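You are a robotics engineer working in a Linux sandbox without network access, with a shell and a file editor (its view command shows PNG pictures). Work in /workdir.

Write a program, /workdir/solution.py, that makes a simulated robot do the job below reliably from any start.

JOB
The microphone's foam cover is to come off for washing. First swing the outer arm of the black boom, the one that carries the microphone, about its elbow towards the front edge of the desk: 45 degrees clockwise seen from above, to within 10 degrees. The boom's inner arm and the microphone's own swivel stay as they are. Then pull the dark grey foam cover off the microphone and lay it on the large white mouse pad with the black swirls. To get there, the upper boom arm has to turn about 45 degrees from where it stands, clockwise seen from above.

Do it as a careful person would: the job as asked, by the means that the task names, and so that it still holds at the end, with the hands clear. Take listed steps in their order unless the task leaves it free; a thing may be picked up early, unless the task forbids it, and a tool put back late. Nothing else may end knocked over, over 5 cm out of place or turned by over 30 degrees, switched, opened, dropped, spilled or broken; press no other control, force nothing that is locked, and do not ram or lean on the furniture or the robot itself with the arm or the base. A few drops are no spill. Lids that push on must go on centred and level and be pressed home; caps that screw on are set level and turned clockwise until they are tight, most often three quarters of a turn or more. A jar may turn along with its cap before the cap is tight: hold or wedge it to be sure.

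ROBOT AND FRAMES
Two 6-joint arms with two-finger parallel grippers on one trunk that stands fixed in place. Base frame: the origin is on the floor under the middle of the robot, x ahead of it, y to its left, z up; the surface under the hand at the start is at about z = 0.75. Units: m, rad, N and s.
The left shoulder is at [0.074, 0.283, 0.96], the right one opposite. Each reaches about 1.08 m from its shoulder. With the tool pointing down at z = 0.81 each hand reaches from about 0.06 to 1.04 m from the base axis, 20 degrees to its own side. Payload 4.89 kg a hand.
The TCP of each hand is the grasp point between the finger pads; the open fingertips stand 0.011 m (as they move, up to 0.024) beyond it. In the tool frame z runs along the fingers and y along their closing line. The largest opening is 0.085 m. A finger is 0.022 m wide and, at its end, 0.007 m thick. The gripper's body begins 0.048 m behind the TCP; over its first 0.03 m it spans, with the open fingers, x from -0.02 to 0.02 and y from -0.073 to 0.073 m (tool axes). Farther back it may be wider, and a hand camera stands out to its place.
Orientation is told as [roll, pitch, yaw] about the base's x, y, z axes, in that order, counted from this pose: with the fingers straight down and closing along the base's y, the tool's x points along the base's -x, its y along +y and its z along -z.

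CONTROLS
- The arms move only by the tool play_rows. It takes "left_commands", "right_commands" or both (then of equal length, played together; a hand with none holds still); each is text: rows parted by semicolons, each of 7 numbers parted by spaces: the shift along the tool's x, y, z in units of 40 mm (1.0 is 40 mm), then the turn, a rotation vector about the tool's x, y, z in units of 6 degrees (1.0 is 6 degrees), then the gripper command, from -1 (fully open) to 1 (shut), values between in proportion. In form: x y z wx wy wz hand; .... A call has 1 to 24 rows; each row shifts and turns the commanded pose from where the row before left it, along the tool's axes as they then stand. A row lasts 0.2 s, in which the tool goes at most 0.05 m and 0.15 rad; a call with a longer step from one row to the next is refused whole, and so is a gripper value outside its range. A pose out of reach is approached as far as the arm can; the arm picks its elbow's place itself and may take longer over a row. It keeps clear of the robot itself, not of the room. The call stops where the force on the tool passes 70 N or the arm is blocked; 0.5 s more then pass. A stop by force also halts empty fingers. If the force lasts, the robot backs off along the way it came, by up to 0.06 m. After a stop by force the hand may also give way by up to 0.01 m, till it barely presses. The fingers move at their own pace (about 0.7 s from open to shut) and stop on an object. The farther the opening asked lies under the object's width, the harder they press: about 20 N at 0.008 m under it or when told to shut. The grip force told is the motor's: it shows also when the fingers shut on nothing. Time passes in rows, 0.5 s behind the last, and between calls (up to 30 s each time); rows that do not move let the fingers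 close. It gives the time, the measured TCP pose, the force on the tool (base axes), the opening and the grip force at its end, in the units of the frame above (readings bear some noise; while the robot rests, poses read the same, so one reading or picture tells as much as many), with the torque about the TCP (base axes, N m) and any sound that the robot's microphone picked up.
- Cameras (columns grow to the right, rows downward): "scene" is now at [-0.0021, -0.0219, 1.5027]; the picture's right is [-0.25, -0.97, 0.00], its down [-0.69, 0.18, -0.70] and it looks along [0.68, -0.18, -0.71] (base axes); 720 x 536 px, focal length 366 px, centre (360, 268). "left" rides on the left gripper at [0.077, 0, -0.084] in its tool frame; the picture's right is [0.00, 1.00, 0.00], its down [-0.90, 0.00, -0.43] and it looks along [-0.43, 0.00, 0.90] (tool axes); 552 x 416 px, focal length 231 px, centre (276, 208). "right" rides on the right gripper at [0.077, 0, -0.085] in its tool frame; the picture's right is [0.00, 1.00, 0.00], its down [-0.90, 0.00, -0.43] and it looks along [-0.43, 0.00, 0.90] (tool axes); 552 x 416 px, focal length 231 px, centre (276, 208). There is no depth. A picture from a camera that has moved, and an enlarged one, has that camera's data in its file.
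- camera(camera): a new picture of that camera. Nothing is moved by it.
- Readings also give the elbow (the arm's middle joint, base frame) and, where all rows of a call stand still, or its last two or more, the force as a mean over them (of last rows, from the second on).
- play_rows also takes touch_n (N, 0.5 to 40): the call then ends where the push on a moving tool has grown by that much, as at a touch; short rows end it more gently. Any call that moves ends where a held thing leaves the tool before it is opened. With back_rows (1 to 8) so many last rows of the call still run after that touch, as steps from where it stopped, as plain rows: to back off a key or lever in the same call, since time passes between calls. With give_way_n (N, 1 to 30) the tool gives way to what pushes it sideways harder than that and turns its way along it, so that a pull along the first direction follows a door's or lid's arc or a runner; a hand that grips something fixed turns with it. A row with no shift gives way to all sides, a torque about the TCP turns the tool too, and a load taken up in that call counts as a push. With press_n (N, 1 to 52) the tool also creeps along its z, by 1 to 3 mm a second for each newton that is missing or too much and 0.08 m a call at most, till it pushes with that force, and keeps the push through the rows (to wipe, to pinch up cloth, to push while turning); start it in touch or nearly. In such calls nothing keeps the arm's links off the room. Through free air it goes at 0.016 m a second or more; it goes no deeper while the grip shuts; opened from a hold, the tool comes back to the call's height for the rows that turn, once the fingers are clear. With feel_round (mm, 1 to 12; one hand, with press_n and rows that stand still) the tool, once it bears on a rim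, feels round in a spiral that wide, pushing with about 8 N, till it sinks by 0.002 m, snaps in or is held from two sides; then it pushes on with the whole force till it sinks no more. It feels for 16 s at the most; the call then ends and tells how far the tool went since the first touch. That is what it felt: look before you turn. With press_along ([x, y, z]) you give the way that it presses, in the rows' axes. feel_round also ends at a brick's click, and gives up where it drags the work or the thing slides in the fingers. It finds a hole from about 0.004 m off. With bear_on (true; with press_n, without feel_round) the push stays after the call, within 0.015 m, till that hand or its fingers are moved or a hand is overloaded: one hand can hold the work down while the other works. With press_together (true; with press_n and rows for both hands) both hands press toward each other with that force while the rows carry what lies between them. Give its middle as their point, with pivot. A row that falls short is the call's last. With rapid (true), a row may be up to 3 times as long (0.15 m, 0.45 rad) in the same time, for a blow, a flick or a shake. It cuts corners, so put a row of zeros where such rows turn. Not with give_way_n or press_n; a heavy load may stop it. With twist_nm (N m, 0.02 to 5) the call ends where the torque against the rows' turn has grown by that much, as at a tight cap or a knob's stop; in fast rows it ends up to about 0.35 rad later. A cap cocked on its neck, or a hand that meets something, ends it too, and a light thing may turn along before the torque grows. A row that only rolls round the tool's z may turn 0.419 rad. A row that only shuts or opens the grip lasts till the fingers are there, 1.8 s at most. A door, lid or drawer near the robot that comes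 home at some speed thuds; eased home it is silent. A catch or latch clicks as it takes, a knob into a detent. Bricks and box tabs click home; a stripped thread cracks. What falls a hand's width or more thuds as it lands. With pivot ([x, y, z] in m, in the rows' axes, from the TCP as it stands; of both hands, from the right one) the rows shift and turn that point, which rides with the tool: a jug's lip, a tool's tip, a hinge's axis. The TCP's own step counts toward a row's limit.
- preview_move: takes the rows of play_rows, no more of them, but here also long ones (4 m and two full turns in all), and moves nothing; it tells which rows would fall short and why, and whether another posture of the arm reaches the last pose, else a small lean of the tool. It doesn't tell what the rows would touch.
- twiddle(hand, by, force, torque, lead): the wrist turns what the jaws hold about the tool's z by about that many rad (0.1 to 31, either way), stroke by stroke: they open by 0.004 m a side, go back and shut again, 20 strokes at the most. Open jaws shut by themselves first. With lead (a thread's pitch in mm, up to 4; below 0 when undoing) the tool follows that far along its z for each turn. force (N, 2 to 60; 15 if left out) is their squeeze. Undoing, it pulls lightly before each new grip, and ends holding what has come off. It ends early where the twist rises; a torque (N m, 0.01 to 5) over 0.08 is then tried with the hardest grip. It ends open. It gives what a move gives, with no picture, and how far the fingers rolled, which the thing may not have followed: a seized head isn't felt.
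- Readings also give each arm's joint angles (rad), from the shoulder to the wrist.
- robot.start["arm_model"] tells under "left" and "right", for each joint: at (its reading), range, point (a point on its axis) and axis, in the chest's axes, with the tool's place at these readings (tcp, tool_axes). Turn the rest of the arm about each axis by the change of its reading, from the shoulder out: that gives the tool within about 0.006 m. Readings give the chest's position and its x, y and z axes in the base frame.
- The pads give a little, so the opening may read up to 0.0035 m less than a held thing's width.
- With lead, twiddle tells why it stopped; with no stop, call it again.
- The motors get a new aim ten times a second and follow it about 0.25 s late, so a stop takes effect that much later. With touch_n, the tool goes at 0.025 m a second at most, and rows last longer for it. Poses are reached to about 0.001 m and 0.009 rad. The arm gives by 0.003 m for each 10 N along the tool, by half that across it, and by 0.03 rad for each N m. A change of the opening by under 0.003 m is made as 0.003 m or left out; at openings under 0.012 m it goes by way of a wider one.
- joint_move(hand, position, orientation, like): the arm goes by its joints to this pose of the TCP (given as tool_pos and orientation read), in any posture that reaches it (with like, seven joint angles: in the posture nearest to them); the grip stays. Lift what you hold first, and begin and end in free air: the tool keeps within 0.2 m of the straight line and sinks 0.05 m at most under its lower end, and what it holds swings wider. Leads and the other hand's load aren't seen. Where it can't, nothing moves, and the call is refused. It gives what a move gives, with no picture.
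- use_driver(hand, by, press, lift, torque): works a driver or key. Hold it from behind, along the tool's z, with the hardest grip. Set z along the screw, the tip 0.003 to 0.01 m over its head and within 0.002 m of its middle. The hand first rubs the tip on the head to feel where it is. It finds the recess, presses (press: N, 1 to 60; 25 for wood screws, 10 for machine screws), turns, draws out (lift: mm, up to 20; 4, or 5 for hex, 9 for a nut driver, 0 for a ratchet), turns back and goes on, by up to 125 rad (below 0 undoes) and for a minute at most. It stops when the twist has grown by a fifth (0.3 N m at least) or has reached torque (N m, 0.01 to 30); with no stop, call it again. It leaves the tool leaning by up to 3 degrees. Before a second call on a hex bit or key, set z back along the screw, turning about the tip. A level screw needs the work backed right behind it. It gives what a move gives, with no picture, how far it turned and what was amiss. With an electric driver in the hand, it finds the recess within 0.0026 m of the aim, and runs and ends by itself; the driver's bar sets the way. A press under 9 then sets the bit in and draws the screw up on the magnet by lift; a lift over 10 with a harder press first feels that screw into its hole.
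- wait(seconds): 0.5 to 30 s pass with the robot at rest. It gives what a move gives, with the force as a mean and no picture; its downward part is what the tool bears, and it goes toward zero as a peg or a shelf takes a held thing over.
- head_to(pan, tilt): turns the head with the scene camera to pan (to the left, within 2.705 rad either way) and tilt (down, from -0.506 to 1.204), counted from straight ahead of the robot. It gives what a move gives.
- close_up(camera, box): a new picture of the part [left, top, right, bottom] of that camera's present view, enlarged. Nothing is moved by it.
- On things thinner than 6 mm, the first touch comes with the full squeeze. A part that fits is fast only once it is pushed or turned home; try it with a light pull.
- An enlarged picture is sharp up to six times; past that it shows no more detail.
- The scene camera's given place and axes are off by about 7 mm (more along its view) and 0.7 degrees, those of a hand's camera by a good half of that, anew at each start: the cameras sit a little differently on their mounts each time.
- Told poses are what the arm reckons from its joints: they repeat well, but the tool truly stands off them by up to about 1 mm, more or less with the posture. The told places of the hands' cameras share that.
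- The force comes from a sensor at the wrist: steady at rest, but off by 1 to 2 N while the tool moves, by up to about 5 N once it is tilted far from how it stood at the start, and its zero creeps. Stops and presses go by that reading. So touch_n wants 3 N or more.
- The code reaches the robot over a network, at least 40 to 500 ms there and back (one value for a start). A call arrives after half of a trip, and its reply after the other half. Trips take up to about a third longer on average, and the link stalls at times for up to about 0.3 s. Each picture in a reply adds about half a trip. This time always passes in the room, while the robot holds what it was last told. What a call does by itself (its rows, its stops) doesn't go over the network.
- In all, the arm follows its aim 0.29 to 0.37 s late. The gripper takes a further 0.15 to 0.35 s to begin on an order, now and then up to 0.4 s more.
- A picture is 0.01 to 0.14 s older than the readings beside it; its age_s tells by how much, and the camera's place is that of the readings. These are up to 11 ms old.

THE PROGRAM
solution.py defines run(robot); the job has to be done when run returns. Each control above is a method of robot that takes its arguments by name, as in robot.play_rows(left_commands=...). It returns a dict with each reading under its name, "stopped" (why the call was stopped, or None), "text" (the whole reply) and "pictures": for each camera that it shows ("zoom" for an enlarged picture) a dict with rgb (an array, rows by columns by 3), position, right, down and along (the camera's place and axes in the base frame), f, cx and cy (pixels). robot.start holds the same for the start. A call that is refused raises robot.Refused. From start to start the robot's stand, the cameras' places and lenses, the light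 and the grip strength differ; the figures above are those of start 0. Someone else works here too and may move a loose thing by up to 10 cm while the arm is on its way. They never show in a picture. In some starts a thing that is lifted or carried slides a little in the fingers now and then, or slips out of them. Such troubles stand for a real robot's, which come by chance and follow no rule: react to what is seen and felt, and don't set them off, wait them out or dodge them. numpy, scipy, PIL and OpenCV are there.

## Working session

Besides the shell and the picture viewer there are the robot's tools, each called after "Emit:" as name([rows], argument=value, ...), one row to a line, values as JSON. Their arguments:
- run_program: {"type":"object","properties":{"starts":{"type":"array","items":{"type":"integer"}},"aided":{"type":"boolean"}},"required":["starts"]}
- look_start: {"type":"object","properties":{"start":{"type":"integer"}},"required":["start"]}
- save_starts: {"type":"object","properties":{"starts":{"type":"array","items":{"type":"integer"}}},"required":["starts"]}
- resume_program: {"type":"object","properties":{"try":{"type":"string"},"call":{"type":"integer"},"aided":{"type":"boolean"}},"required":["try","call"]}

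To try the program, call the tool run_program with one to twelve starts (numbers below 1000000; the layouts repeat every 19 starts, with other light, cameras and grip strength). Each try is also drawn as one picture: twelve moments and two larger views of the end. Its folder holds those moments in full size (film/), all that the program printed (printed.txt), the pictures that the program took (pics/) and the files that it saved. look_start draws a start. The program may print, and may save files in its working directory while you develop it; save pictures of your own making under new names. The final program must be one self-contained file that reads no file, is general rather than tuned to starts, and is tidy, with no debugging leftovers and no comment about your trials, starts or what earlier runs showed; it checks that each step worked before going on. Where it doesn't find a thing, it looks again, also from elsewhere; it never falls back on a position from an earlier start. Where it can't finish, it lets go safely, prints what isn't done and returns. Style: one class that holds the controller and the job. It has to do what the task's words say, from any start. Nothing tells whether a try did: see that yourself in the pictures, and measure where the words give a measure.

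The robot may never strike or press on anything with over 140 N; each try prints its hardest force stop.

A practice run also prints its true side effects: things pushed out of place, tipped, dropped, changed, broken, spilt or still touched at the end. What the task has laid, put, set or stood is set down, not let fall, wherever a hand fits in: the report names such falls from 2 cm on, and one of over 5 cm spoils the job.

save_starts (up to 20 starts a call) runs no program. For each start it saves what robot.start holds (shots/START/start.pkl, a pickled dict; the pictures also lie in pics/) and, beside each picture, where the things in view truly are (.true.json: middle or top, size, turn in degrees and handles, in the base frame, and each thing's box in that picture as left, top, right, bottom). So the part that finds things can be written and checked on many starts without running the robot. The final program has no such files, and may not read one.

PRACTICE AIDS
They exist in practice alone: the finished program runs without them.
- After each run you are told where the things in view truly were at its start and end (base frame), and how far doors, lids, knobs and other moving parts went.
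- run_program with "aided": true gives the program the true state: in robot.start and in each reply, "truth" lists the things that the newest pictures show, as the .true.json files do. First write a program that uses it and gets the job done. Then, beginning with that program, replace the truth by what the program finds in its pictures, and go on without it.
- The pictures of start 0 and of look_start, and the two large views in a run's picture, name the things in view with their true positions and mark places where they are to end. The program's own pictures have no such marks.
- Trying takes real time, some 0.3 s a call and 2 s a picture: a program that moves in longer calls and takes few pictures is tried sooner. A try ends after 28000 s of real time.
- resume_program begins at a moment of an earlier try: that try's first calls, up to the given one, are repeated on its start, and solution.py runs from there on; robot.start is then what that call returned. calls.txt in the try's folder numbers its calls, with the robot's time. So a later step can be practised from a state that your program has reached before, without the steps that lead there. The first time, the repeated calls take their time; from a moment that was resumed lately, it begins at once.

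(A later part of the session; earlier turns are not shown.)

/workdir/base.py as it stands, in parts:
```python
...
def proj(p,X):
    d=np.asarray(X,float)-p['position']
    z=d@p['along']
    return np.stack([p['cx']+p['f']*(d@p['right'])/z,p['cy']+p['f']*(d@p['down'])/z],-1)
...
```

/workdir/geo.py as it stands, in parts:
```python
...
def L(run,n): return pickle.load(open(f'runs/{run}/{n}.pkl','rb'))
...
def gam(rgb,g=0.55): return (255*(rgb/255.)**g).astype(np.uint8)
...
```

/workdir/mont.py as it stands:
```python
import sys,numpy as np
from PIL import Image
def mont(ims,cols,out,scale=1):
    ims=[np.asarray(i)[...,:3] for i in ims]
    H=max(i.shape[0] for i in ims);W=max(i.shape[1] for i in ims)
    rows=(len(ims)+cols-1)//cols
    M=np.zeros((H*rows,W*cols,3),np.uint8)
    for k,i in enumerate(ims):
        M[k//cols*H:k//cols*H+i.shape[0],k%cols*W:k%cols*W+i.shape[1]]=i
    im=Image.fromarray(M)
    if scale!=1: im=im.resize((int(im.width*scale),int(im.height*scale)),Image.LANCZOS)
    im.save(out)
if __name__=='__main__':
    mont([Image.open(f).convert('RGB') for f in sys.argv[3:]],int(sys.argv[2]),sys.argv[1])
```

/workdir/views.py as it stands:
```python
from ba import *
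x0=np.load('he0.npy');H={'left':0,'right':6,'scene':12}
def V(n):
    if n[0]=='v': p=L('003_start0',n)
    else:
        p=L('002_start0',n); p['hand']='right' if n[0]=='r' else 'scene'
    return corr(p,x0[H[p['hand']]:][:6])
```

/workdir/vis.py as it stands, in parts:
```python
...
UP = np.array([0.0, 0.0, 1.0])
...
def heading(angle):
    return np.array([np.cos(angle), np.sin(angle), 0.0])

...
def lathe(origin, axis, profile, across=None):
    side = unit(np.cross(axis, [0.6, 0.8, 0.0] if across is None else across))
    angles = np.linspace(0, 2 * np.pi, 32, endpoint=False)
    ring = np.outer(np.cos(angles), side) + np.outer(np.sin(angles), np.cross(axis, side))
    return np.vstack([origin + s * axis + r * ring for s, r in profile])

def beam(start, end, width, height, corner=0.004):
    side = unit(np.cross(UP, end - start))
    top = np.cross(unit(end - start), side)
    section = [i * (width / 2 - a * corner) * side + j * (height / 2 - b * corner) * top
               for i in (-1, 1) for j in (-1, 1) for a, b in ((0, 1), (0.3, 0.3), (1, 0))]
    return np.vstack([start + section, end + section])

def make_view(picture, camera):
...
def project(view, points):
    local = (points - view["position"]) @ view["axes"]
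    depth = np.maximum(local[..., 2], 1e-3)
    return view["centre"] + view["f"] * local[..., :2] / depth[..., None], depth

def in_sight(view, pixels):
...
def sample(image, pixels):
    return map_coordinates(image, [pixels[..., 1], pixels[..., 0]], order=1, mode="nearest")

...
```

```bash
cd /workdir && cat vis.py && cat dims.py && cat geo.py && cat show.py && ls runs runs/006_start1 shots/0
```

```text
import cv2
import numpy as np
from scipy.ndimage import map_coordinates
from scipy.optimize import least_squares
from scipy.spatial.transform import Rotation

UP = np.array([0.0, 0.0, 1.0])

def turn(vector):
    return Rotation.from_rotvec(vector).as_matrix()

def heading(angle):
    return np.array([np.cos(angle), np.sin(angle), 0.0])

def unit(v):
    return v / np.linalg.norm(v)

def lathe(origin, axis, profile, across=None):
    side = unit(np.cross(axis, [0.6, 0.8, 0.0] if across is None else across))
    angles = np.linspace(0, 2 * np.pi, 32, endpoint=False)
    ring = np.outer(np.cos(angles), side) + np.outer(np.sin(angles), np.cross(axis, side))
    return np.vstack([origin + s * axis + r * ring for s, r in profile])

def beam(start, end, width, height, corner=0.004):
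    side = unit(np.cross(UP, end - start))
    top = np.cross(unit(end - start), side)
    section = [i * (width / 2 - a * corner) * side + j * (height / 2 - b * corner) * top
               for i in (-1, 1) for j in (-1, 1) for a, b in ((0, 1), (0.3, 0.3), (1, 0))]
    return np.vstack([start + section, end + section])

def make_view(picture, camera):
    rgb = picture["rgb"].astype(np.float32)
    red, blue = rgb[..., 0], rgb[..., 2]
    light = np.log(red + 12) + (red - blue) / (red + blue + 30)
    axes = np.stack([picture["right"], picture["down"], picture["along"]], axis=1)
    return dict(camera=camera, rgb=picture["rgb"], light=cv2.GaussianBlur(light, (0, 0), 0.7),
                position=np.array(picture["position"]), axes=Rotation.from_matrix(axes).as_matrix(),
                f=picture["f"], centre=np.array([picture["cx"], picture["cy"]]) - 0.5)

def corrected(view, mount):
    return dict(view, position=view["position"] + view["axes"] @ mount[:3], axes=view["axes"] @ turn(mount[3:]))

def project(view, points):
    local = (points - view["position"]) @ view["axes"]
    depth = np.maximum(local[..., 2], 1e-3)
    return view["centre"] + view["f"] * local[..., :2] / depth[..., None], depth

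def in_sight(view, pixels):
    height, width = view["light"].shape
    u, v = pixels[..., 0], pixels[..., 1]
    seen = (u > 2) & (u < width - 3) & (v > 2) & (v < height - 3)
    if view["camera"] != "scene":
        x, y = (u - view["centre"][0]) / view["f"], (v - view["centre"][1]) / view["f"]
        seen &= (y < 0.11) | ((abs(x) < 0.27) & (y < 0.56))
    return seen

def sample(image, pixels):
    return map_coordinates(image, [pixels[..., 1], pixels[..., 0]], order=1, mode="nearest")

def outline(view, parts, spacing=0.005):
    """Points on the outline of convex parts: two vertex indices and the share between them, and the outward normal."""
    points = np.vstack(parts)
    pixels, depth = project(view, points)
    hulls, first = [], 0
    for part in parts:
        own = np.arange(first, first + len(part))
        first += len(part)
        if depth[own].min() > 0.02:
            hulls.append(own[cv2.convexHull(pixels[own].astype(np.float32), returnPoints=False)[:, 0]])
    found = []
    for hull in hulls:
        a, b = hull, np.roll(hull, -1)
        side = pixels[b] - pixels[a]
        length = np.linalg.norm(side, axis=1)
        run = np.concatenate([[0], np.cumsum(length * (depth[a] + depth[b]) / 2 / view["f"])])
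        at = np.arange(spacing / 2, run[-1], spacing)
        k = np.searchsorted(run, at) - 1
        share = (at - run[k]) / (run[k + 1] - run[k])
        normal = side[k, ::-1] * [1, -1] / length[k, None]
        place, _ = project(view, points[a[k]] * (1 - share[:, None]) + points[b[k]] * share[:, None])
        keep = in_sight(view, place)
        for other in hulls:
            if other is not hull:
                polygon = pixels[other].astype(np.float32)
                keep &= [cv2.pointPolygonTest(polygon, tuple(p), False) < 0 for p in place + 3 * normal]
        found.append(np.column_stack([a[k], b[k], share, normal])[keep])
    return np.vstack(found) if found else np.zeros((0, 5))

def on_outline(points, marks):
    share = marks[:, 2:3]
    return points[marks[:, 0].astype(int)] * (1 - share) + points[marks[:, 1].astype(int)] * share

def find_edges(view, parts, reach):
    """For each outline point the nearest strong step from dark to light, within reach (m)."""
    marks = outline(view, parts)
    place, depth = project(view, on_outline(np.vstack(parts), marks))
    window = np.maximum(reach * view["f"] / depth, 2.5)
    offsets = np.arange(-1, 1, 0.5 / window.max(initial=3)) * window.max(initial=3)
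    line = place[:, None] + offsets[:, None] * marks[:, None, 3:]
    normal = marks[:, None, 3:]
    step = sample(view["light"], line + 1.2 * normal) - sample(view["light"], line - 1.2 * normal)
    step *= in_sight(view, line)
    best = np.argmax(step * np.exp(-(offsets / window[:, None]) ** 2) * (abs(offsets) < window[:, None]), axis=1)
    rows = np.arange(len(marks))
    around = np.clip(best[:, None] + np.arange(-3, 4), 0, len(offsets) - 1)
    mass = np.maximum(step[rows[:, None], around] - 0.5 * step[rows, best, None], 0) + 1e-9
    shift = np.sum(mass * offsets[around], axis=1) / mass.sum(axis=1)
    weight = np.clip((step[rows, best] - 0.15) / 0.4, 0, 1)
    return marks, place + shift[:, None] * marks[:, 3:], weight, depth, shift

MOUNT_SPREAD = np.array([0.003, 0.003, 0.005, 0.006, 0.006, 0.006])

def fit_outline(model, guess, spread, views, reaches, mount_spread=MOUNT_SPREAD):
    n = len(guess)
    prior = np.concatenate([guess, np.zeros(6)])
    scale = np.concatenate([spread, mount_spread])
    z = np.zeros(n + 6)
    for reach in reaches:
        x = prior + z * scale
        edges = [find_edges(corrected(v, x[n:]), model(x[:n]), reach) for v in views]

        def errors(z):
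            x = prior + z * scale
            points = np.vstack(model(x[:n]))
            terms = [z]
            for view, (marks, edge, weight, depth, _) in zip(views, edges):
                place, _ = project(corrected(view, x[n:]), on_outline(points, marks))
                miss = np.sum((place - edge) * marks[:, 3:], axis=1)
                noise = np.maximum(0.25 * reach * view["f"] / depth, 0.7)
                terms.append(weight * np.sign(miss) * np.sqrt(np.log1p((miss / noise) ** 2)))
            return np.concatenate(terms)

        z = least_squares(errors, z, diff_step=None, max_nfev=12).x
    x = prior + z * scale
    support = []
    for view in views:
        _, _, weight, depth, shift = find_edges(corrected(view, x[n:]), model(x[:n]), 0.003)
        support.append(float(np.sum((weight > 0.3) & (abs(shift) < np.maximum(1.5, 0.0015 * view["f"] / depth))) / max(len(weight), 30)))
    return x[:n], x[n:], support

def draw(view, parts, mount=np.zeros(6), s=2):
    view = corrected(view, mount)
    im = cv2.resize((255 * (view['rgb'] / 255.) ** 0.6).astype(np.uint8), None, fx=s, fy=s, interpolation=cv2.INTER_CUBIC)
    marks, edge, w, depth, shift = find_edges(view, parts, 0.003)
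    place, _ = project(view, on_outline(np.vstack(parts), marks))
    for p, ww, sh in zip(place, w, shift):
        cv2.circle(im, tuple(np.round((p + 0.5) * s - 0.5).astype(int).tolist()), 1, (0, 255, 0) if ww > .3 and abs(sh) < 1.5 else (255, 0, 0), -1)
    return im
from vis import *
from views import V,L,x0,corr,save
from mont import mont
np.set_printoptions(suppress=True,precision=4,linewidth=150)
def V4(R,n):
    p=L(R,n); return corr(p,x0[{'left':0,'right':6}[p['hand']]:][:6])
def boom(d):
    bx,by,ex,ey,az, pr,pt,qr,qt, iw,ih,iz, ow,oh,oz,oz2,ol, er,et,eb=d
    B=np.array([bx,by,0.]);E=np.array([ex,ey,0.]);u=heading(az)
    return [lathe(B,UP,[(0.75,pr),(pt,pr)]),lathe(B,UP,[(0.755,qr),(qt,qr)]),beam(B+iz*UP,E+iz*UP,iw,ih),
      beam(E+oz*UP,E+ol*u+oz2*UP,ow,oh),lathe(E,UP,[(eb,er),(et,er)])]
g=np.array([.685,.438,.881,.257,np.radians(-126),.038,.756,.019,.858,.026,.034,.839,.026,.034,.881,.898,.219,.016,.9,.822])
sp=np.array([.0003]*4+[.01]+[.004]*15); sp[16]=.002
vs=[make_view(V(n),'left') for n in ['v05','v06','v07','v10','v11','r1','r4','r0','v04']]+[make_view(V4('004_start0',n),'left') for n in ['v01','v02','v03','v04']]
x,m,s=fit_outline(boom,g,sp,vs,[.008,.005,.003,.002,.002],np.array([.0005]*3+[.001]*3))
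print(x,np.degrees(x[4]),m,np.round(s,2))
mont([draw(vs[i],boom(x),m,2)[:520] for i in [1,4,10,11]],2,'pics/m1.png',0.8)
def foam(d):
    c=d[:3];a=unit(np.array([d[3],d[4],1.]));r0,r1,sh,sr,mr,ml,top=d[5:]
    prof=[(-.055,r0)]+[(top-sh+sh*np.sin(t),r1-sr+sr*np.cos(t)) for t in np.linspace(0,np.pi/2,6)]
    return [lathe(c,a,prof),lathe(c,a,[(-.06,mr),(-ml,mr)])]
g=np.array([.66,-.126,1.011,-.465,-.083,.03,.029,.02,.02,.03,.125,.055])
vs=[make_view(V(n),'left') for n in ['v12','v13','v14','v15','v16','r0','r3','v01']]
x,m,s=fit_outline(foam,g,np.array([.0004]*3+[.03,.03]+[.005]*7),vs,[.008,.005,.003,.002,.002],np.array([.0005]*3+[.001]*3))
print(x,m,np.round(s,2))
mont([draw(vs[i],foam(x),m,2)[:620,250:850] for i in [0,1,2,3,4,6]],3,'pics/m2.png',0.8)
import pickle,numpy as np,cv2
from base import *
def L(run,n): return pickle.load(open(f'runs/{run}/{n}.pkl','rb'))
def ray(p,u,v):
    d=p['along']+p['right']*(u-p['cx'])/p['f']+p['down']*(v-p['cy'])/p['f']; return d/np.linalg.norm(d)
def onz(p,u,v,z):
    d=ray(p,u,v); return p['position']+d*(z-p['position'][2])/d[2]
def tri(obs):
    A=np.zeros((3,3));b=np.zeros(3)
    for p,u,v in obs:
        d=ray(p,u,v);M=np.eye(3)-np.outer(d,d);A+=M;b+=M@p['position']
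    X=np.linalg.solve(A,b)
    return X.round(4),[np.round(proj(p,X)-[u,v],1).tolist() for p,u,v in obs]
def gam(rgb,g=0.55): return (255*(rgb/255.)**g).astype(np.uint8)
def save(n,rgb): cv2.imwrite(n,np.ascontiguousarray(rgb[...,::-1]))
import sys
from geo import *
from mont import mont
R=sys.argv[1]
def lab(n):
    im=gam(L(R,n)['rgb'],0.7).copy(); im=cv2.resize(im,(552,416),interpolation=cv2.INTER_AREA); cv2.putText(im,n,(5,20),0,0.7,(255,0,0),2); return im
mont([lab('v%02d'%int(i)) for i in sys.argv[2:]],3,'pics/m1.png',0.9)
runs:
002_start0
003_start0
004_start0
005_start0
006_start1
006_start2
006_start3
006_start4
006_start5
006_start6
006_start7
006_start8

runs/006_start1:
calls.txt
film
film.png
pics
printed.txt
solution.py
v01.pkl
v02.pkl
v03.pkl
v04.pkl
v05.pkl
v06.pkl
v07.pkl
v08.pkl
v09.pkl
v10.pkl
v11.pkl
v12.pkl
v13.pkl
v14.pkl
v15.pkl
v16.pkl
v17.pkl

shots/0:
pics
start.pkl
```

```bash
cd /workdir && python3 show.py 006_start2 1 2 3 4 5 6 7 8 9 && cp pics/m1.png pics/m2.png && python3 show.py 006_start2 10 11 12 13 14 15 16 17 && cat mont.py clear.py && python3 -c "
import json
d=json.load(open('shots/0/pics/000_scene.true.json'))
for t in (d['things'] if isinstance(d,dict) else d): 
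    if 'key ' not in t['name']: print({k:v for k,v in t.items() if k!='box'})
"
```

```text
import sys,numpy as np
from PIL import Image
def mont(ims,cols,out,scale=1):
    ims=[np.asarray(i)[...,:3] for i in ims]
    H=max(i.shape[0] for i in ims);W=max(i.shape[1] for i in ims)
    rows=(len(ims)+cols-1)//cols
    M=np.zeros((H*rows,W*cols,3),np.uint8)
    for k,i in enumerate(ims):
        M[k//cols*H:k//cols*H+i.shape[0],k%cols*W:k%cols*W+i.shape[1]]=i
    im=Image.fromarray(M)
    if scale!=1: im=im.resize((int(im.width*scale),int(im.height*scale)),Image.LANCZOS)
    im.save(out)
if __name__=='__main__':
    mont([Image.open(f).convert('RGB') for f in sys.argv[3:]],int(sys.argv[2]),sys.argv[1])
import numpy as np
from scipy.spatial.transform import Rotation as Rot
def Rz(a): return Rot.from_rotvec([0,0,a]).as_matrix()
def quad(a,b,c,d,n=16):
    a,b,c,d=map(np.array,(a,b,c,d));t=np.linspace(0,1,n)
    return np.array([(a*(1-u)+b*u)*(1-v)+(c*(1-u)+d*u)*v for u in t for v in t])
def seg(a,b,r,n=10): return np.array([[*(np.array(a)*(1-t)+np.array(b)*t),r] for t in np.linspace(0,1,n)])
def wr(P,r): return np.hstack([P,np.full((len(P),1),r)])
FIX={'mixer':wr(quad([.95,.1835,.916],[.756,.401,.911],[.926,.16,1.175],[.7406,.40,1.157]),0.012),
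'deck':wr(quad([.8515,.214,1.168],[.687,.326,1.161],[.8076,.18,1.335],[.6746,.305,1.332]),0.006),
'dials':seg([.677,.291,1.307],[.697,.315,1.183],.012),
'call':wr(quad([.655,.3125,1.159],[.632,.372,1.157],[.652,.311,1.239],[.629,.368,1.235],6),0.005),
'puck':np.array([[.708,.4015,1.014,.04]]),
'mon':wr(quad([.945,.17,.79],[.945,-.5,.79],[.97,.17,1.17],[.97,-.5,1.17],20),0.01),
'inner':seg([.684,.439,.84],[.881,.257,.85],.022,20)}
PIV=np.array([.881,.257,0]);AZ=np.radians(-126.0)
AX=np.array([-.42,-.072,.904]);FC=np.array([.66,-.126,1.011])
MOV={'foam':seg(FC-AX*.05,FC+AX*.03,.031),'mic':seg(FC-AX*.13,FC-AX*.05,.04),
'xlr':seg([.685,-.04,.954],[.69,.06,.91],.014),'stem':seg([.7253,.042,.8975],[.69,-.08,.93],.018)}
def arm(h,p,R,flip=1):
    s=1 if h=='left' else -1
    B=np.array([.06,.42*s,.96]); z=R[:,2]; C=p-.242*z
    d=C[:2]-B[:2]; D=np.linalg.norm(d)
    if D<.14: return None
    b=np.arctan2(d[1],d[0])+s*np.arcsin(.134/D)
    e=np.array([np.cos(b),np.sin(b),0]); n=s*np.array([np.sin(b),-np.cos(b),0])
    a=np.cross(n,z)*s*flip; sn=np.linalg.norm(a); a/=sn
    P6=C-.1*a; P5=P6-.127*n; S=B+.007*n; v=P5-S; L=np.linalg.norm(v)
    if L>.812: return None
    u=v/L; w=np.cross(u,n)*s*-1
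    if w[2]<0: w=-w
    x=(.425**2-.392**2+L*L)/2/L; E=S+u*x+w*np.sqrt(max(0,.425**2-x*x))
    cam=p+R@[.077,0,-.084]
    caps={'upper':(B+.138*n,E+.131*n,.055),'elbow':(E,E+.14*n,.058),'fore':(E,P5,.043),'w1':(P5-.02*n,P5+.12*n,.043),'w2':(P6-.015*a,C,.043),
      'w3':(C-.02*z,p-.11*z,.043),'body':(p+R@[0,.052,-.07],p+R@[0,-.052,-.07],.024),'cam':(cam+R@[.004,0,-.012],cam+R@[.004,0,-.03],.024),'brk':(cam+R@[0,0,-.03],p+R@[.03,0,-.13],.012)}
    return caps,L,sn,a
def dist(caps,obs):
    best=(9,'','')
    for cn,(a,b,r) in caps.items():
        d=b-a
        for on,O in obs.items():
            t=np.clip((O[:,:3]-a)@d/(d@d),0,1); m=(np.linalg.norm(O[:,:3]-a-t[:,None]*d,axis=1)-O[:,3]).min()-r
            if m<best[0]: best=(round(m,3),cn,on)
    return best
def env(off,sw):
    o={k:v+[*off,0,0] for k,v in FIX.items()}
    for k,v in MOV.items():
        w=v.copy(); w[:,:3]=(v[:,:3]-PIV)@Rz(-sw).T+PIV+[*off,0]; o[k]=w
    return o
OFFS=[(0,0),(-.05,.1),(-.05,.05)]
def barpose(off,sw,r,tilt,side,roll=0):
    u=np.array([np.cos(AZ-sw),np.sin(AZ-sw),0]); p=PIV+[*off,0]+r*u+[0,0,.881+.08*r+.005]
    z=-np.sin(tilt)*u-np.cos(tilt)*np.array([0,0,1.]); x=(np.cos(tilt)*u-np.sin(tilt)*np.array([0,0,1.]))*side
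    R=np.stack([x,np.cross(z,x),z],1)
    return p,Rot.from_rotvec(u*roll).as_matrix()@R
if __name__=='__main__':
  import itertools
  out=[]
  for h,flip,r,tilt,side,roll in itertools.product(['left','right'],[1,-1],[.13,.16,.19],[-10,0,10,20,30,40],[1,-1],[0]):
    worst=(9,);Lm=0
    for off in OFFS:
        for sw in [0,12,24,36,48]:
            p,R=barpose(off,np.radians(sw),r,np.radians(tilt),side,np.radians(roll)); A=arm(h,p,R,flip)
            if A is None: worst=(-9,);break
            d=dist(A[0],env(off,np.radians(sw)))+(off,sw); Lm=max(Lm,A[1])
            if d[0]<worst[0]: worst=d
    out.append((worst,h,flip,r,tilt,side,roll,round(Lm,3)))
  for o in sorted(out,key=lambda o:-o[0][0])[:30]: print(o)
  print(arm('left',np.array([.5028,.3318,1.2059]),np.diag([-1.,1,-1]))[0])
  print(arm('right',np.array([.3789,-.0823,1.2287]),np.diag([-1.,1,-1]))[0])
{'name': 'upper boom arm', 'centre': [0.771, 0.102, 0.902], 'handles': [[0.816, 0.166, 0.89]], 'moves': 'turns', 'axis': [0.0, 0.0, -1.0], 'pivot': [0.881, 0.257, 0.881], 'now': 0.0, 'shut_open': [0.0, 60.0]}
{'name': 'foam windscreen', 'centre': [0.66, -0.126, 1.011], 'size': [0.061, 0.058, 0.11], 'yaw': -88.0, 'tilt': 25, 'foot_top_z': [0.947, 1.075]}
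{'name': 'mouse pad surface', 'top': [0.76, -0.459, 0.754], 'size': [0.49, 0.42], 'yaw': -90.0}
{'name': 'share call key', 'centre': [0.634, 0.35, 1.174], 'handles': [[0.632, 0.35, 1.174]], 'moves': 'slides', 'axis': [0.94, 0.34, 0.0], 'now': -0.0, 'shut_open': [0.0, 0.002]}
{'name': 'leave call key', 'centre': [0.642, 0.326, 1.219], 'handles': [[0.641, 0.325, 1.219]], 'moves': 'slides', 'axis': [0.94, 0.34, 0.0], 'now': -0.0, 'shut_open': [0.0, 0.002]}
{'name': 'hand call key', 'centre': [0.643, 0.325, 1.194], 'handles': [[0.641, 0.325, 1.194]], 'moves': 'slides', 'axis': [0.94, 0.34, 0.0], 'now': -0.0, 'shut_open': [0.0, 0.002]}
{'name': 'next call key', 'centre': [0.643, 0.325, 1.175], 'handles': [[0.641, 0.324, 1.175]], 'moves': 'slides', 'axis': [0.94, 0.34, 0.0], 'now': -0.0, 'shut_open': [0.0, 0.002]}
{'name': 'script speed dial', 'centre': [0.688, 0.305, 1.245], 'handles': [[0.687, 0.303, 1.245]], 'moves': 'turns', 'axis': [0.59, 0.77, 0.24], 'pivot': [0.693, 0.311, 1.247], 'now': 200.0, 'shut_open': [0.0, 270.0]}
{'name': 'stream volume dial', 'centre': [0.693, 0.311, 1.214], 'handles': [[0.692, 0.309, 1.214]], 'moves': 'turns', 'axis': [0.59, 0.77, 0.24], 'pivot': [0.698, 0.317, 1.216], 'now': 200.0, 'shut_open': [0.0, 270.0]}
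{'name': 'fill light dial', 'centre': [0.683, 0.299, 1.276], 'handles': [[0.682, 0.297, 1.276]], 'moves': 'turns', 'axis': [0.59, 0.77, 0.24], 'pivot': [0.688, 0.305, 1.278], 'now': 200.0, 'shut_open': [0.0, 270.0]}
{'name': 'alert volume dial', 'centre': [0.698, 0.317, 1.183], 'handles': [[0.697, 0.315, 1.183]], 'moves': 'turns', 'axis': [0.59, 0.77, 0.24], 'pivot': [0.703, 0.323, 1.185], 'now': 200.0, 'shut_open': [0.0, 270.0]}
{'name': 'cam on deck key', 'centre': [0.749, 0.272, 1.229], 'handles': [[0.748, 0.27, 1.229]], 'moves': 'slides', 'axis': [0.59, 0.77, 0.24], 'now': -0.0, 'shut_open': [0.0, 0.002]}
{'name': 'alert deck key', 'centre': [0.752, 0.276, 1.206], 'handles': [[0.751, 0.275, 1.205]], 'moves': 'slides', 'axis': [0.59, 0.77, 0.24], 'now': -0.0, 'shut_open': [0.0, 0.002]}
{'name': 'guest deck key', 'centre': [0.741, 0.263, 1.277], 'handles': [[0.74, 0.261, 1.277]], 'moves': 'slides', 'axis': [0.59, 0.77, 0.24], 'now': -0.0, 'shut_open': [0.0, 0.002]}
```

View /workdir/pics/m2.png

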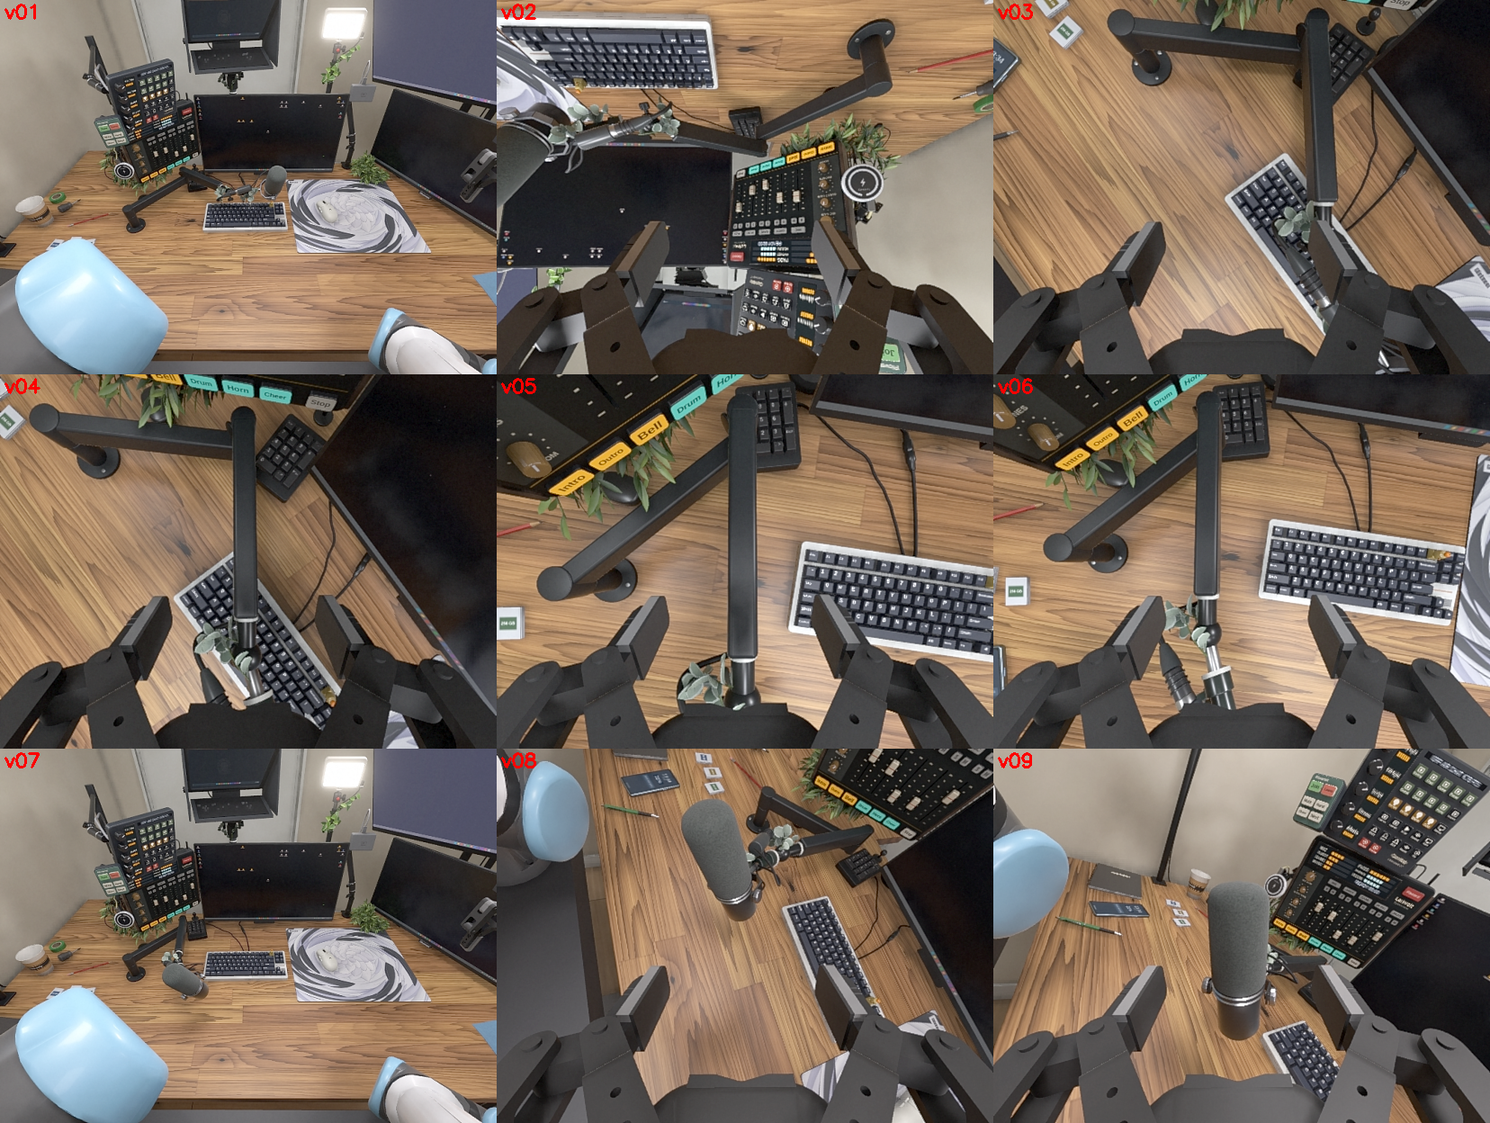

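View /workdir/pics/m1.png

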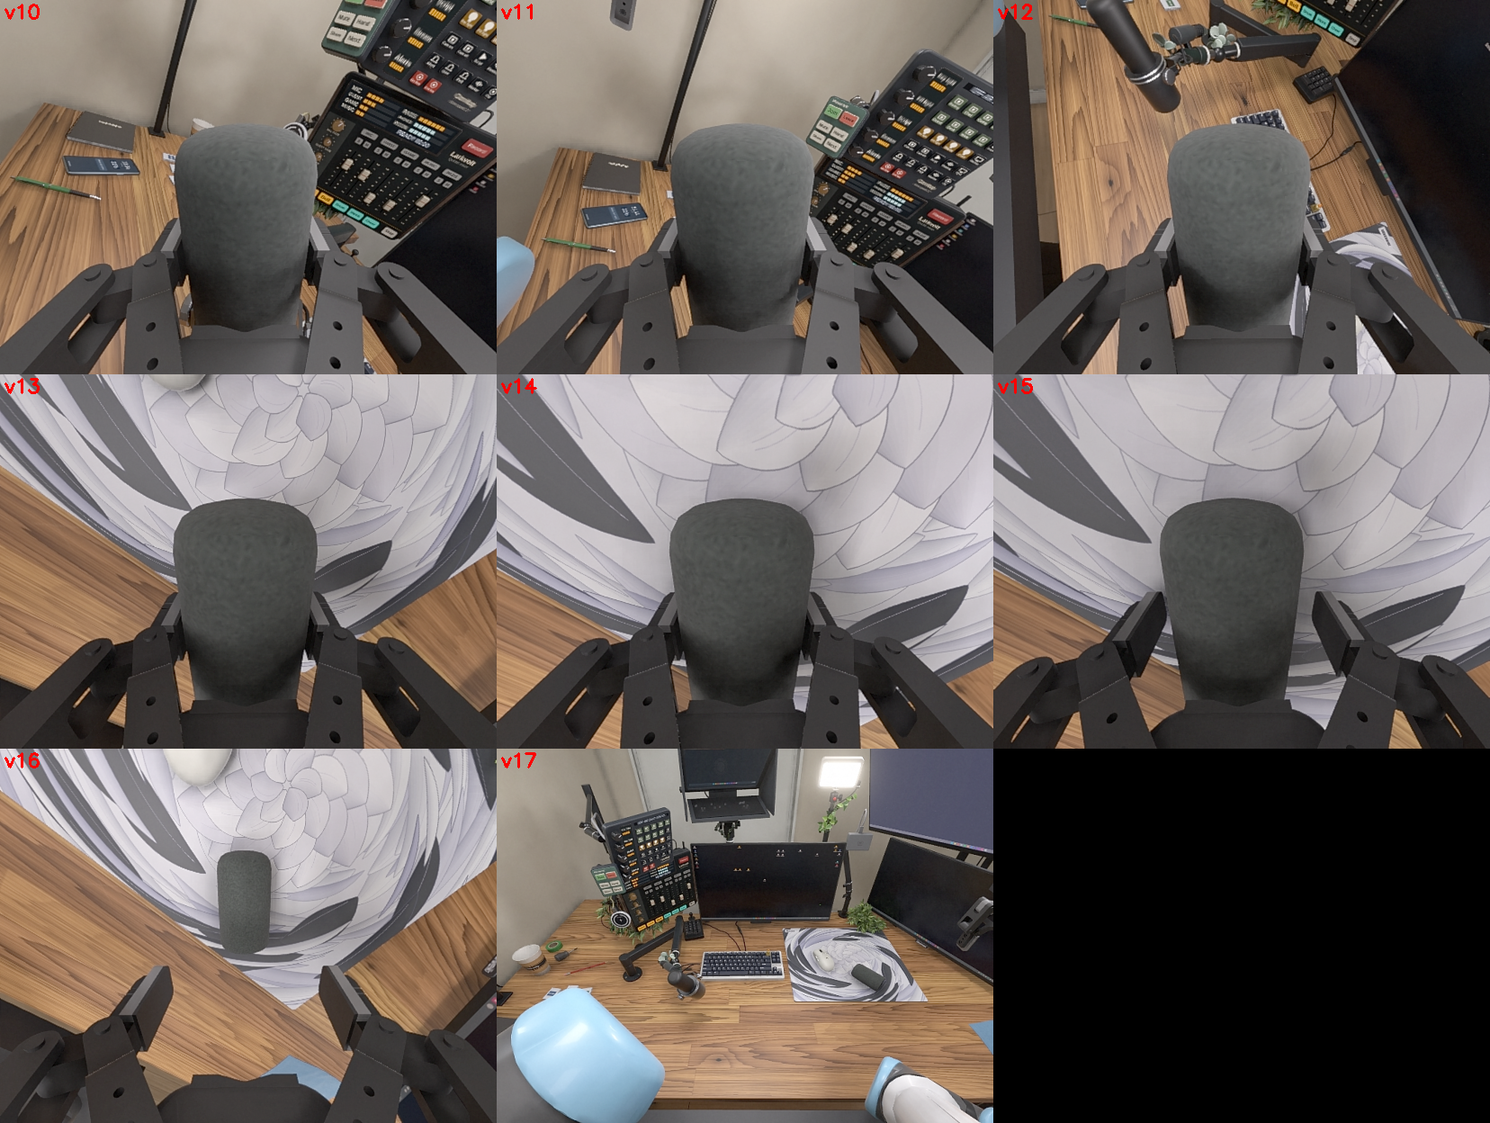

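```bash
cd /workdir && cat > per.py <<'EOF'
from vis import *
DESK=0.75
INNER, OUTER = 0.2668, 0.2215
def boom_joints(b):
    base=np.array([b[0],b[1],b[4]])
    return base, base+INNER*heading(b[2])
def boom_parts(b):
    base,elbow=boom_joints(b)
    return [lathe(base,UP,[(0,.0365),(.0085,.0365)]),lathe(base,UP,[(.005,.0176),(.1086,.0176)]),
      beam(base+.0885*UP,elbow+.0885*UP,.0257,.0345),
      beam(elbow+.1305*UP,elbow+OUTER*heading(b[3])+.1493*UP,.025,.0362),lathe(elbow,UP,[(.07,.0142),(.147,.0142)])]
def ridge(view,start,end,flank,count=10):
    """How much darker than both its sides each line from start to end looks."""
    points=start[...,None,:]+np.linspace(0,1,count)[:,None]*(end-start)[...,None,:]
    side=np.cross((end-start)[...,None,:],points-view['position'])
    side*=flank/np.linalg.norm(side,axis=-1,keepdims=True)
    pixels=[project(view,points+k*side)[0] for k in (-1,-.3,0,.3,1)]
    a,b,c,d,e=[sample(view['light'],p) for p in pixels]
    seen=in_sight(view,pixels[0])&in_sight(view,pixels[-1])
    core=np.maximum(np.maximum(b,d),c)
    return np.mean(seen*(np.clip(a-core,-.3,.8)+np.clip(e-core,-.3,.8)+np.clip(np.minimum(a,e)-core,-.3,.8))/2.4,axis=-1)
def search_boom(view,n=5):
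    x,y=np.meshgrid(np.arange(.3,1.1,.007),np.arange(-.7,.9,.007))
    feet=np.stack([x.ravel(),y.ravel(),np.full(x.size,DESK)],1)
    post=ridge(view,feet+.03*UP,feet+.09*UP,.03,5)
    for a in (0,np.pi/2): post+=.5*ridge(view,feet-.012*heading(a),feet+.012*heading(a),.052,3)
    best=np.argsort(-post)[:400]; feet,post=feet[best],post[best]/2
    angles=np.radians(np.arange(-180,180,2.)); ways=np.array([heading(a) for a in angles])
    start=feet[:,None]+.0885*UP
    inner=ridge(view,start+.03*ways,start+(INNER-.02)*ways,.033)+post[:,None]
    i,j=np.unravel_index(np.argsort(-inner.ravel())[:200],inner.shape)
    elbows=(feet[i]+INNER*ways[j])[:,None]
    outer=ridge(view,elbows+.03*ways+.133*UP,elbows+OUTER*ways+.149*UP,.033)*(ways[j]@ways.T>-.9)+inner[i,j][:,None]
    k,l=np.unravel_index(np.argmax(outer),outer.shape)
    return np.array([*feet[i[k],:2],angles[j[k]],angles[l],DESK]),(post[i[k]],inner[i[k],j[k]]-post[i[k]],outer[k,l]-inner[i[k],j[k]])
EOF
cat > t1.py <<'EOF'
from per import *
from geo import L
import time,pickle
np.set_printoptions(suppress=True,precision=3,linewidth=150)
def rep(b,T):
    piv=np.array(T['upper boom arm']['pivot']); base,el=boom_joints(b)
    return 'el err %s base err %s az %.1f %.1f'%((el-piv)[:2]*1000,(base-piv-[-.196,.181,0])[:2]*1000,np.degrees(b[2]),np.degrees(b[3]))
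if __name__=='__main__':
  for s in range(1,9):
    for n in ['v01','v07','v02','v03']:
        p=L(f'006_start{s}',n); v=make_view(p,p['hand']); t=time.time(); b,sc=search_boom(v)
        print(s,n,rep(b,L(f'006_start{s}','v01')['truth']),np.round(sc,2),round(time.time()-t,1))
EOF
python3 t1.py
```

```text
1 v01 el err [-10.476 -16.271] base err [7. 1.] az -48.0 158.0 [0.8  0.87 0.5 ] 0.5
1 v07 el err [ 503.875 -883.545] base err [  441. -1000.] az -14.0 0.0 [0.72 0.88 0.44] 0.4
1 v02 el err [-10.476 -16.271] base err [7. 1.] az -48.0 158.0 [0.81 0.85 0.45] 0.4
1 v03 el err [ 8.381 -3.496] base err [  0. -13.] az -40.0 -126.0 [0.49 0.68 0.72] 0.5
2 v01 el err [ 471.742 -929.446] base err [  414. -1028.] az -18.0 -8.0 [0.92 0.93 0.34] 0.4
2 v07 el err [ 471.742 -929.446] base err [  414. -1028.] az -18.0 -8.0 [0.91 0.94 0.34] 0.5
2 v02 el err [ -2.665 -16.92 ] base err [ 8. -6.] az -46.0 160.0 [0.81 0.93 0.4 ] 0.5
2 v03 el err [2.381 3.504] base err [-6. -6.] az -40.0 -126.0 [0.5  0.68 0.59] 0.5
3 v01 el err [-10.476  -0.271] base err [ 7. 17.] az -48.0 158.0 [0.75 0.96 0.49] 0.5
3 v07 el err [-10.476  -0.271] base err [ 7. 17.] az -48.0 158.0 [0.74 0.86 0.41] 0.5
3 v02 el err [-10.476 -14.271] base err [7. 3.] az -48.0 162.0 [0.77 0.91 0.38] 0.5
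3 v03 el err [ 8.381 -1.496] base err [  0. -11.] az -40.0 -128.0 [0.53 0.73 0.64] 0.5
4 v01 el err [-3.476 -9.271] base err [14.  8.] az -48.0 158.0 [0.77 0.91 0.58] 0.5
4 v07 el err [ 496.875 -883.545] base err [  434. -1000.] az -14.0 -4.0 [0.93 0.81 0.55] 0.5
4 v02 el err [-24.742 -21.241] base err [7. 8.] az -52.0 156.0 [0.76 0.76 0.52] 0.5
4 v03 el err [21.241  3.742] base err [  7. -13.] az -38.0 -128.0 [0.45 0.76 0.57] 0.5
5 v01 el err [-16.476  -1.271] base err [ 1. 16.] az -48.0 158.0 [0.75 0.93 0.49] 0.5
5 v07 el err [-3.729 11.476] base err [-6.  9.] az -42.0 -172.0 [0.82 0.9  0.3 ] 0.5
5 v02 el err [16.381  4.504] base err [ 8. -5.] az -40.0 -130.0 [0.86 0.97 0.34] 0.5
5 v03 el err [ 2.381 -2.496] base err [ -6. -12.] az -40.0 -126.0 [0.52 0.68 0.66] 0.6
6 v01 el err [ 3.524 -9.271] base err [21.  8.] az -48.0 158.0 [0.78 0.94 0.55] 0.5
6 v07 el err [ 510.875 -897.545] base err [  448. -1014.] az -14.0 -2.0 [0.8  0.87 0.51] 0.5
6 v02 el err [22.381  3.504] base err [14. -6.] az -40.0 -164.0 [0.84 0.89 0.4 ] 0.5
6 v03 el err [-10.665  -2.92 ] base err [0. 8.] az -46.0 -126.0 [0.52 0.69 0.54] 0.6
7 v01 el err [ 10.271 -23.524] base err [  8. -26.] az -42.0 -128.0 [0.84 1.   0.36] 0.5
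7 v07 el err [ 499.742 -935.446] base err [  442. -1034.] az -18.0 -6.0 [0.83 0.86 0.32] 0.5
7 v02 el err [10.271 11.476] base err [8. 9.] az -42.0 -126.0 [0.79 1.   0.34] 0.5
7 v03 el err [ 9.381 -2.496] base err [  1. -12.] az -40.0 -128.0 [0.49 0.68 0.62] 0.6
8 v01 el err [-10.476  -9.271] base err [7. 8.] az -48.0 158.0 [0.8  0.99 0.43] 0.5
8 v07 el err [ 489.875 -890.545] base err [  427. -1007.] az -14.0 -2.0 [0.75 0.92 0.5 ] 0.5
8 v02 el err [9.271 3.476] base err [7. 1.] az -42.0 -164.0 [0.78 0.91 0.4 ] 0.5
8 v03 el err [8.381 3.504] base err [ 0. -6.] az -40.0 -126.0 [0.51 0.68 0.62] 0.6
```

```bash
cd /workdir && python3 -c "
from geo import *
from mont import mont
ims=[]
for s in (1,2,4,7):
    p=L(f'006_start{s}','v01'); u,v=proj(p,np.array(p['truth']['upper boom arm']['pivot'])+[-.1,-.08,0]).astype(int)
    ims.append(cv2.resize(gam(p['rgb'],.7)[v-70:v+80,u-120:u+130],None,fx=3,fy=3,interpolation=cv2.INTER_CUBIC))
mont(ims,2,'pics/m1.png')
"
```

```text
(no output)
```

View /workdir/pics/m1.png

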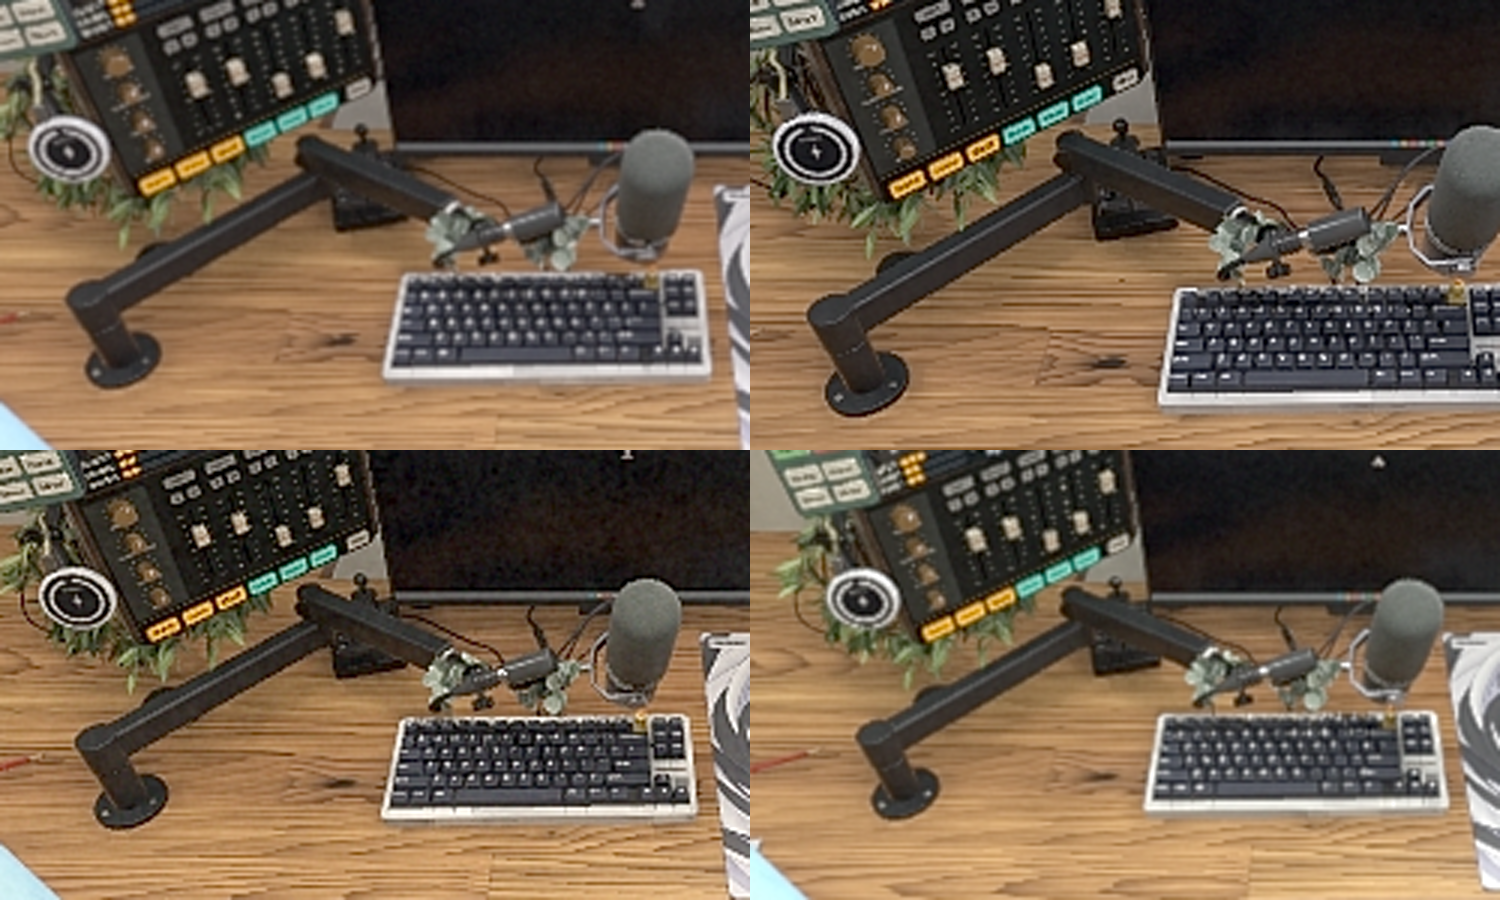

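```bash
cd /workdir && cat > t2.py <<'EOF'
from per import *
from geo import L,gam
from mont import mont
np.set_printoptions(suppress=True,precision=2,linewidth=170)
def st(v,P):
    px,_=project(v,np.array(P)); rgb=cv2.GaussianBlur(v['rgb'].astype(np.float32),(0,0),1)
    c=np.stack([sample(rgb[...,k],px) for k in range(3)],1); c=np.median(c,0)
    return '%3d %3d %3d %+.2f %+.2f |'%(*c,(c[0]-c[2])/(c[0]+c[2]+10),(c[1]*2-c[0]-c[2])/(c.sum()+10))
rng=np.random.default_rng(0)
for s in range(1,9):
    T=L(f'006_start{s}','v01')['truth']; piv=np.array(T['upper boom arm']['pivot']); o=np.array([*(piv-[.881,.257,0])[:2],0])
    for n in ['v01','v04','v07','v08','v09','v16','v17']:
        p=L(f'006_start{s}',n); v=make_view(p,p['hand']); out=''
        if n in('v01','v04'): out+=' wood '+st(v,o+[.63,.25,.75]+rng.normal(0,.02,(50,3))*[1,1,0])+' boom '+st(v,o+[.78,.35,.84]+rng.normal(0,.003,(50,3)))
        if n!='v04': out+=' foam '+st(v,np.array(p['truth']['foam windscreen']['centre'])+rng.normal(0,.01,(50,3)))
        if n in('v16','v17'): out+=' pad '+st(v,o+[.76,-.5,.754]+rng.normal(0,.02,(50,3))*[1,1,0])+' mouse '+st(v,o+[.745,-.385,.78]+rng.normal(0,.005,(50,3)))
        if s in (1,2,4,5,7): print(s,n,out)
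EOF
python3 t2.py
```

```text
1 v01  wood 161 108  64 +0.41 -0.02 | boom  32  30  28 +0.05 -0.02 | foam  49  50  47 +0.02 +0.02 |
1 v04  wood 124  86  58 +0.34 -0.03 | boom  30  29  28 +0.03 -0.00 |
1 v07  foam  57  58  56 +0.01 +0.02 |
1 v08  foam  78  81  78 +0.00 +0.03 |
1 v09  foam  59  60  58 +0.01 +0.02 |
1 v16  foam  73  76  73 +0.00 +0.03 | pad 210 203 209 +0.00 -0.02 | mouse 201 195 185 +0.04 +0.01 |
1 v17  foam  48  49  46 +0.02 +0.02 | pad 184 175 180 +0.01 -0.03 | mouse 213 206 199 +0.03 +0.00 |
2 v01  wood 154 105  64 +0.40 -0.02 | boom  39  31  24 +0.20 -0.01 | foam  50  48  46 +0.04 +0.00 |
2 v04  wood 135  99  72 +0.29 -0.03 | boom  32  34  35 -0.04 +0.00 |
2 v07  foam  63  65  63 -0.01 +0.02 |
2 v08  foam  60  62  60 +0.01 +0.02 |
2 v09  foam  54  55  54 +0.00 +0.02 |
2 v16  foam  56  58  56 +0.01 +0.02 | pad 179 172 179 -0.00 -0.03 | mouse 171 165 160 +0.03 -0.00 |
2 v17  foam  41  43  41 +0.00 +0.03 | pad 167 162 169 -0.01 -0.02 | mouse 196 192 184 +0.03 +0.01 |
4 v01  wood 165 111  61 +0.44 -0.01 | boom  24  19  16 +0.16 -0.01 | foam  45  42  36 +0.10 +0.03 |
4 v04  wood 151 109  72 +0.34 -0.02 | boom  39  32  29 +0.12 -0.03 |
4 v07  foam  54  54  48 +0.05 +0.03 |
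4 v08  foam  66  65  59 +0.05 +0.03 |
4 v09  foam  52  51  46 +0.06 +0.03 |
4 v16  foam  64  64  57 +0.05 +0.04 | pad 188 176 172 +0.04 -0.01 | mouse 198 186 167 +0.08 +0.02 |
4 v17  foam  48  47  42 +0.06 +0.04 | pad 188 177 173 +0.04 -0.01 | mouse 220 210 187 +0.08 +0.02 |
5 v01  wood 161 115  67 +0.39 +0.00 | boom  30  28  27 +0.04 -0.00 | foam  64  67  62 +0.02 +0.04 |
5 v04  wood 133  90  56 +0.38 -0.04 | boom  30  28  25 +0.07 +0.00 |
5 v07  foam  65  70  67 -0.01 +0.04 |
5 v08  foam  68  69  64 +0.03 +0.03 |
5 v09  foam  56  57  52 +0.03 +0.03 |
5 v16  foam  67  69  63 +0.03 +0.03 | pad 203 194 194 +0.02 -0.02 | mouse 205 196 181 +0.06 +0.01 |
5 v17  foam  51  56  51 +0.00 +0.05 | pad 186 187 191 -0.01 -0.00 | mouse 176 177 175 +0.00 +0.01 |
7 v01  wood 180 126  72 +0.41 -0.00 | boom  41  41  39 +0.02 +0.01 | foam  46  46  39 +0.07 +0.05 |
7 v04  wood 140  96  61 +0.37 -0.03 | boom  35  34  32 +0.05 +0.01 |
7 v07  foam  61  64  58 +0.02 +0.05 |
7 v08  foam  73  72  65 +0.06 +0.03 |
7 v09  foam  60  59  53 +0.05 +0.03 |
7 v16  foam  64  63  56 +0.06 +0.04 | pad 203 190 184 +0.05 -0.01 | mouse 178 167 151 +0.08 +0.01 |
7 v17  foam  50  52  47 +0.02 +0.04 | pad 194 191 190 +0.01 -0.01 | mouse 230 228 208 +0.05 +0.03 |
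```

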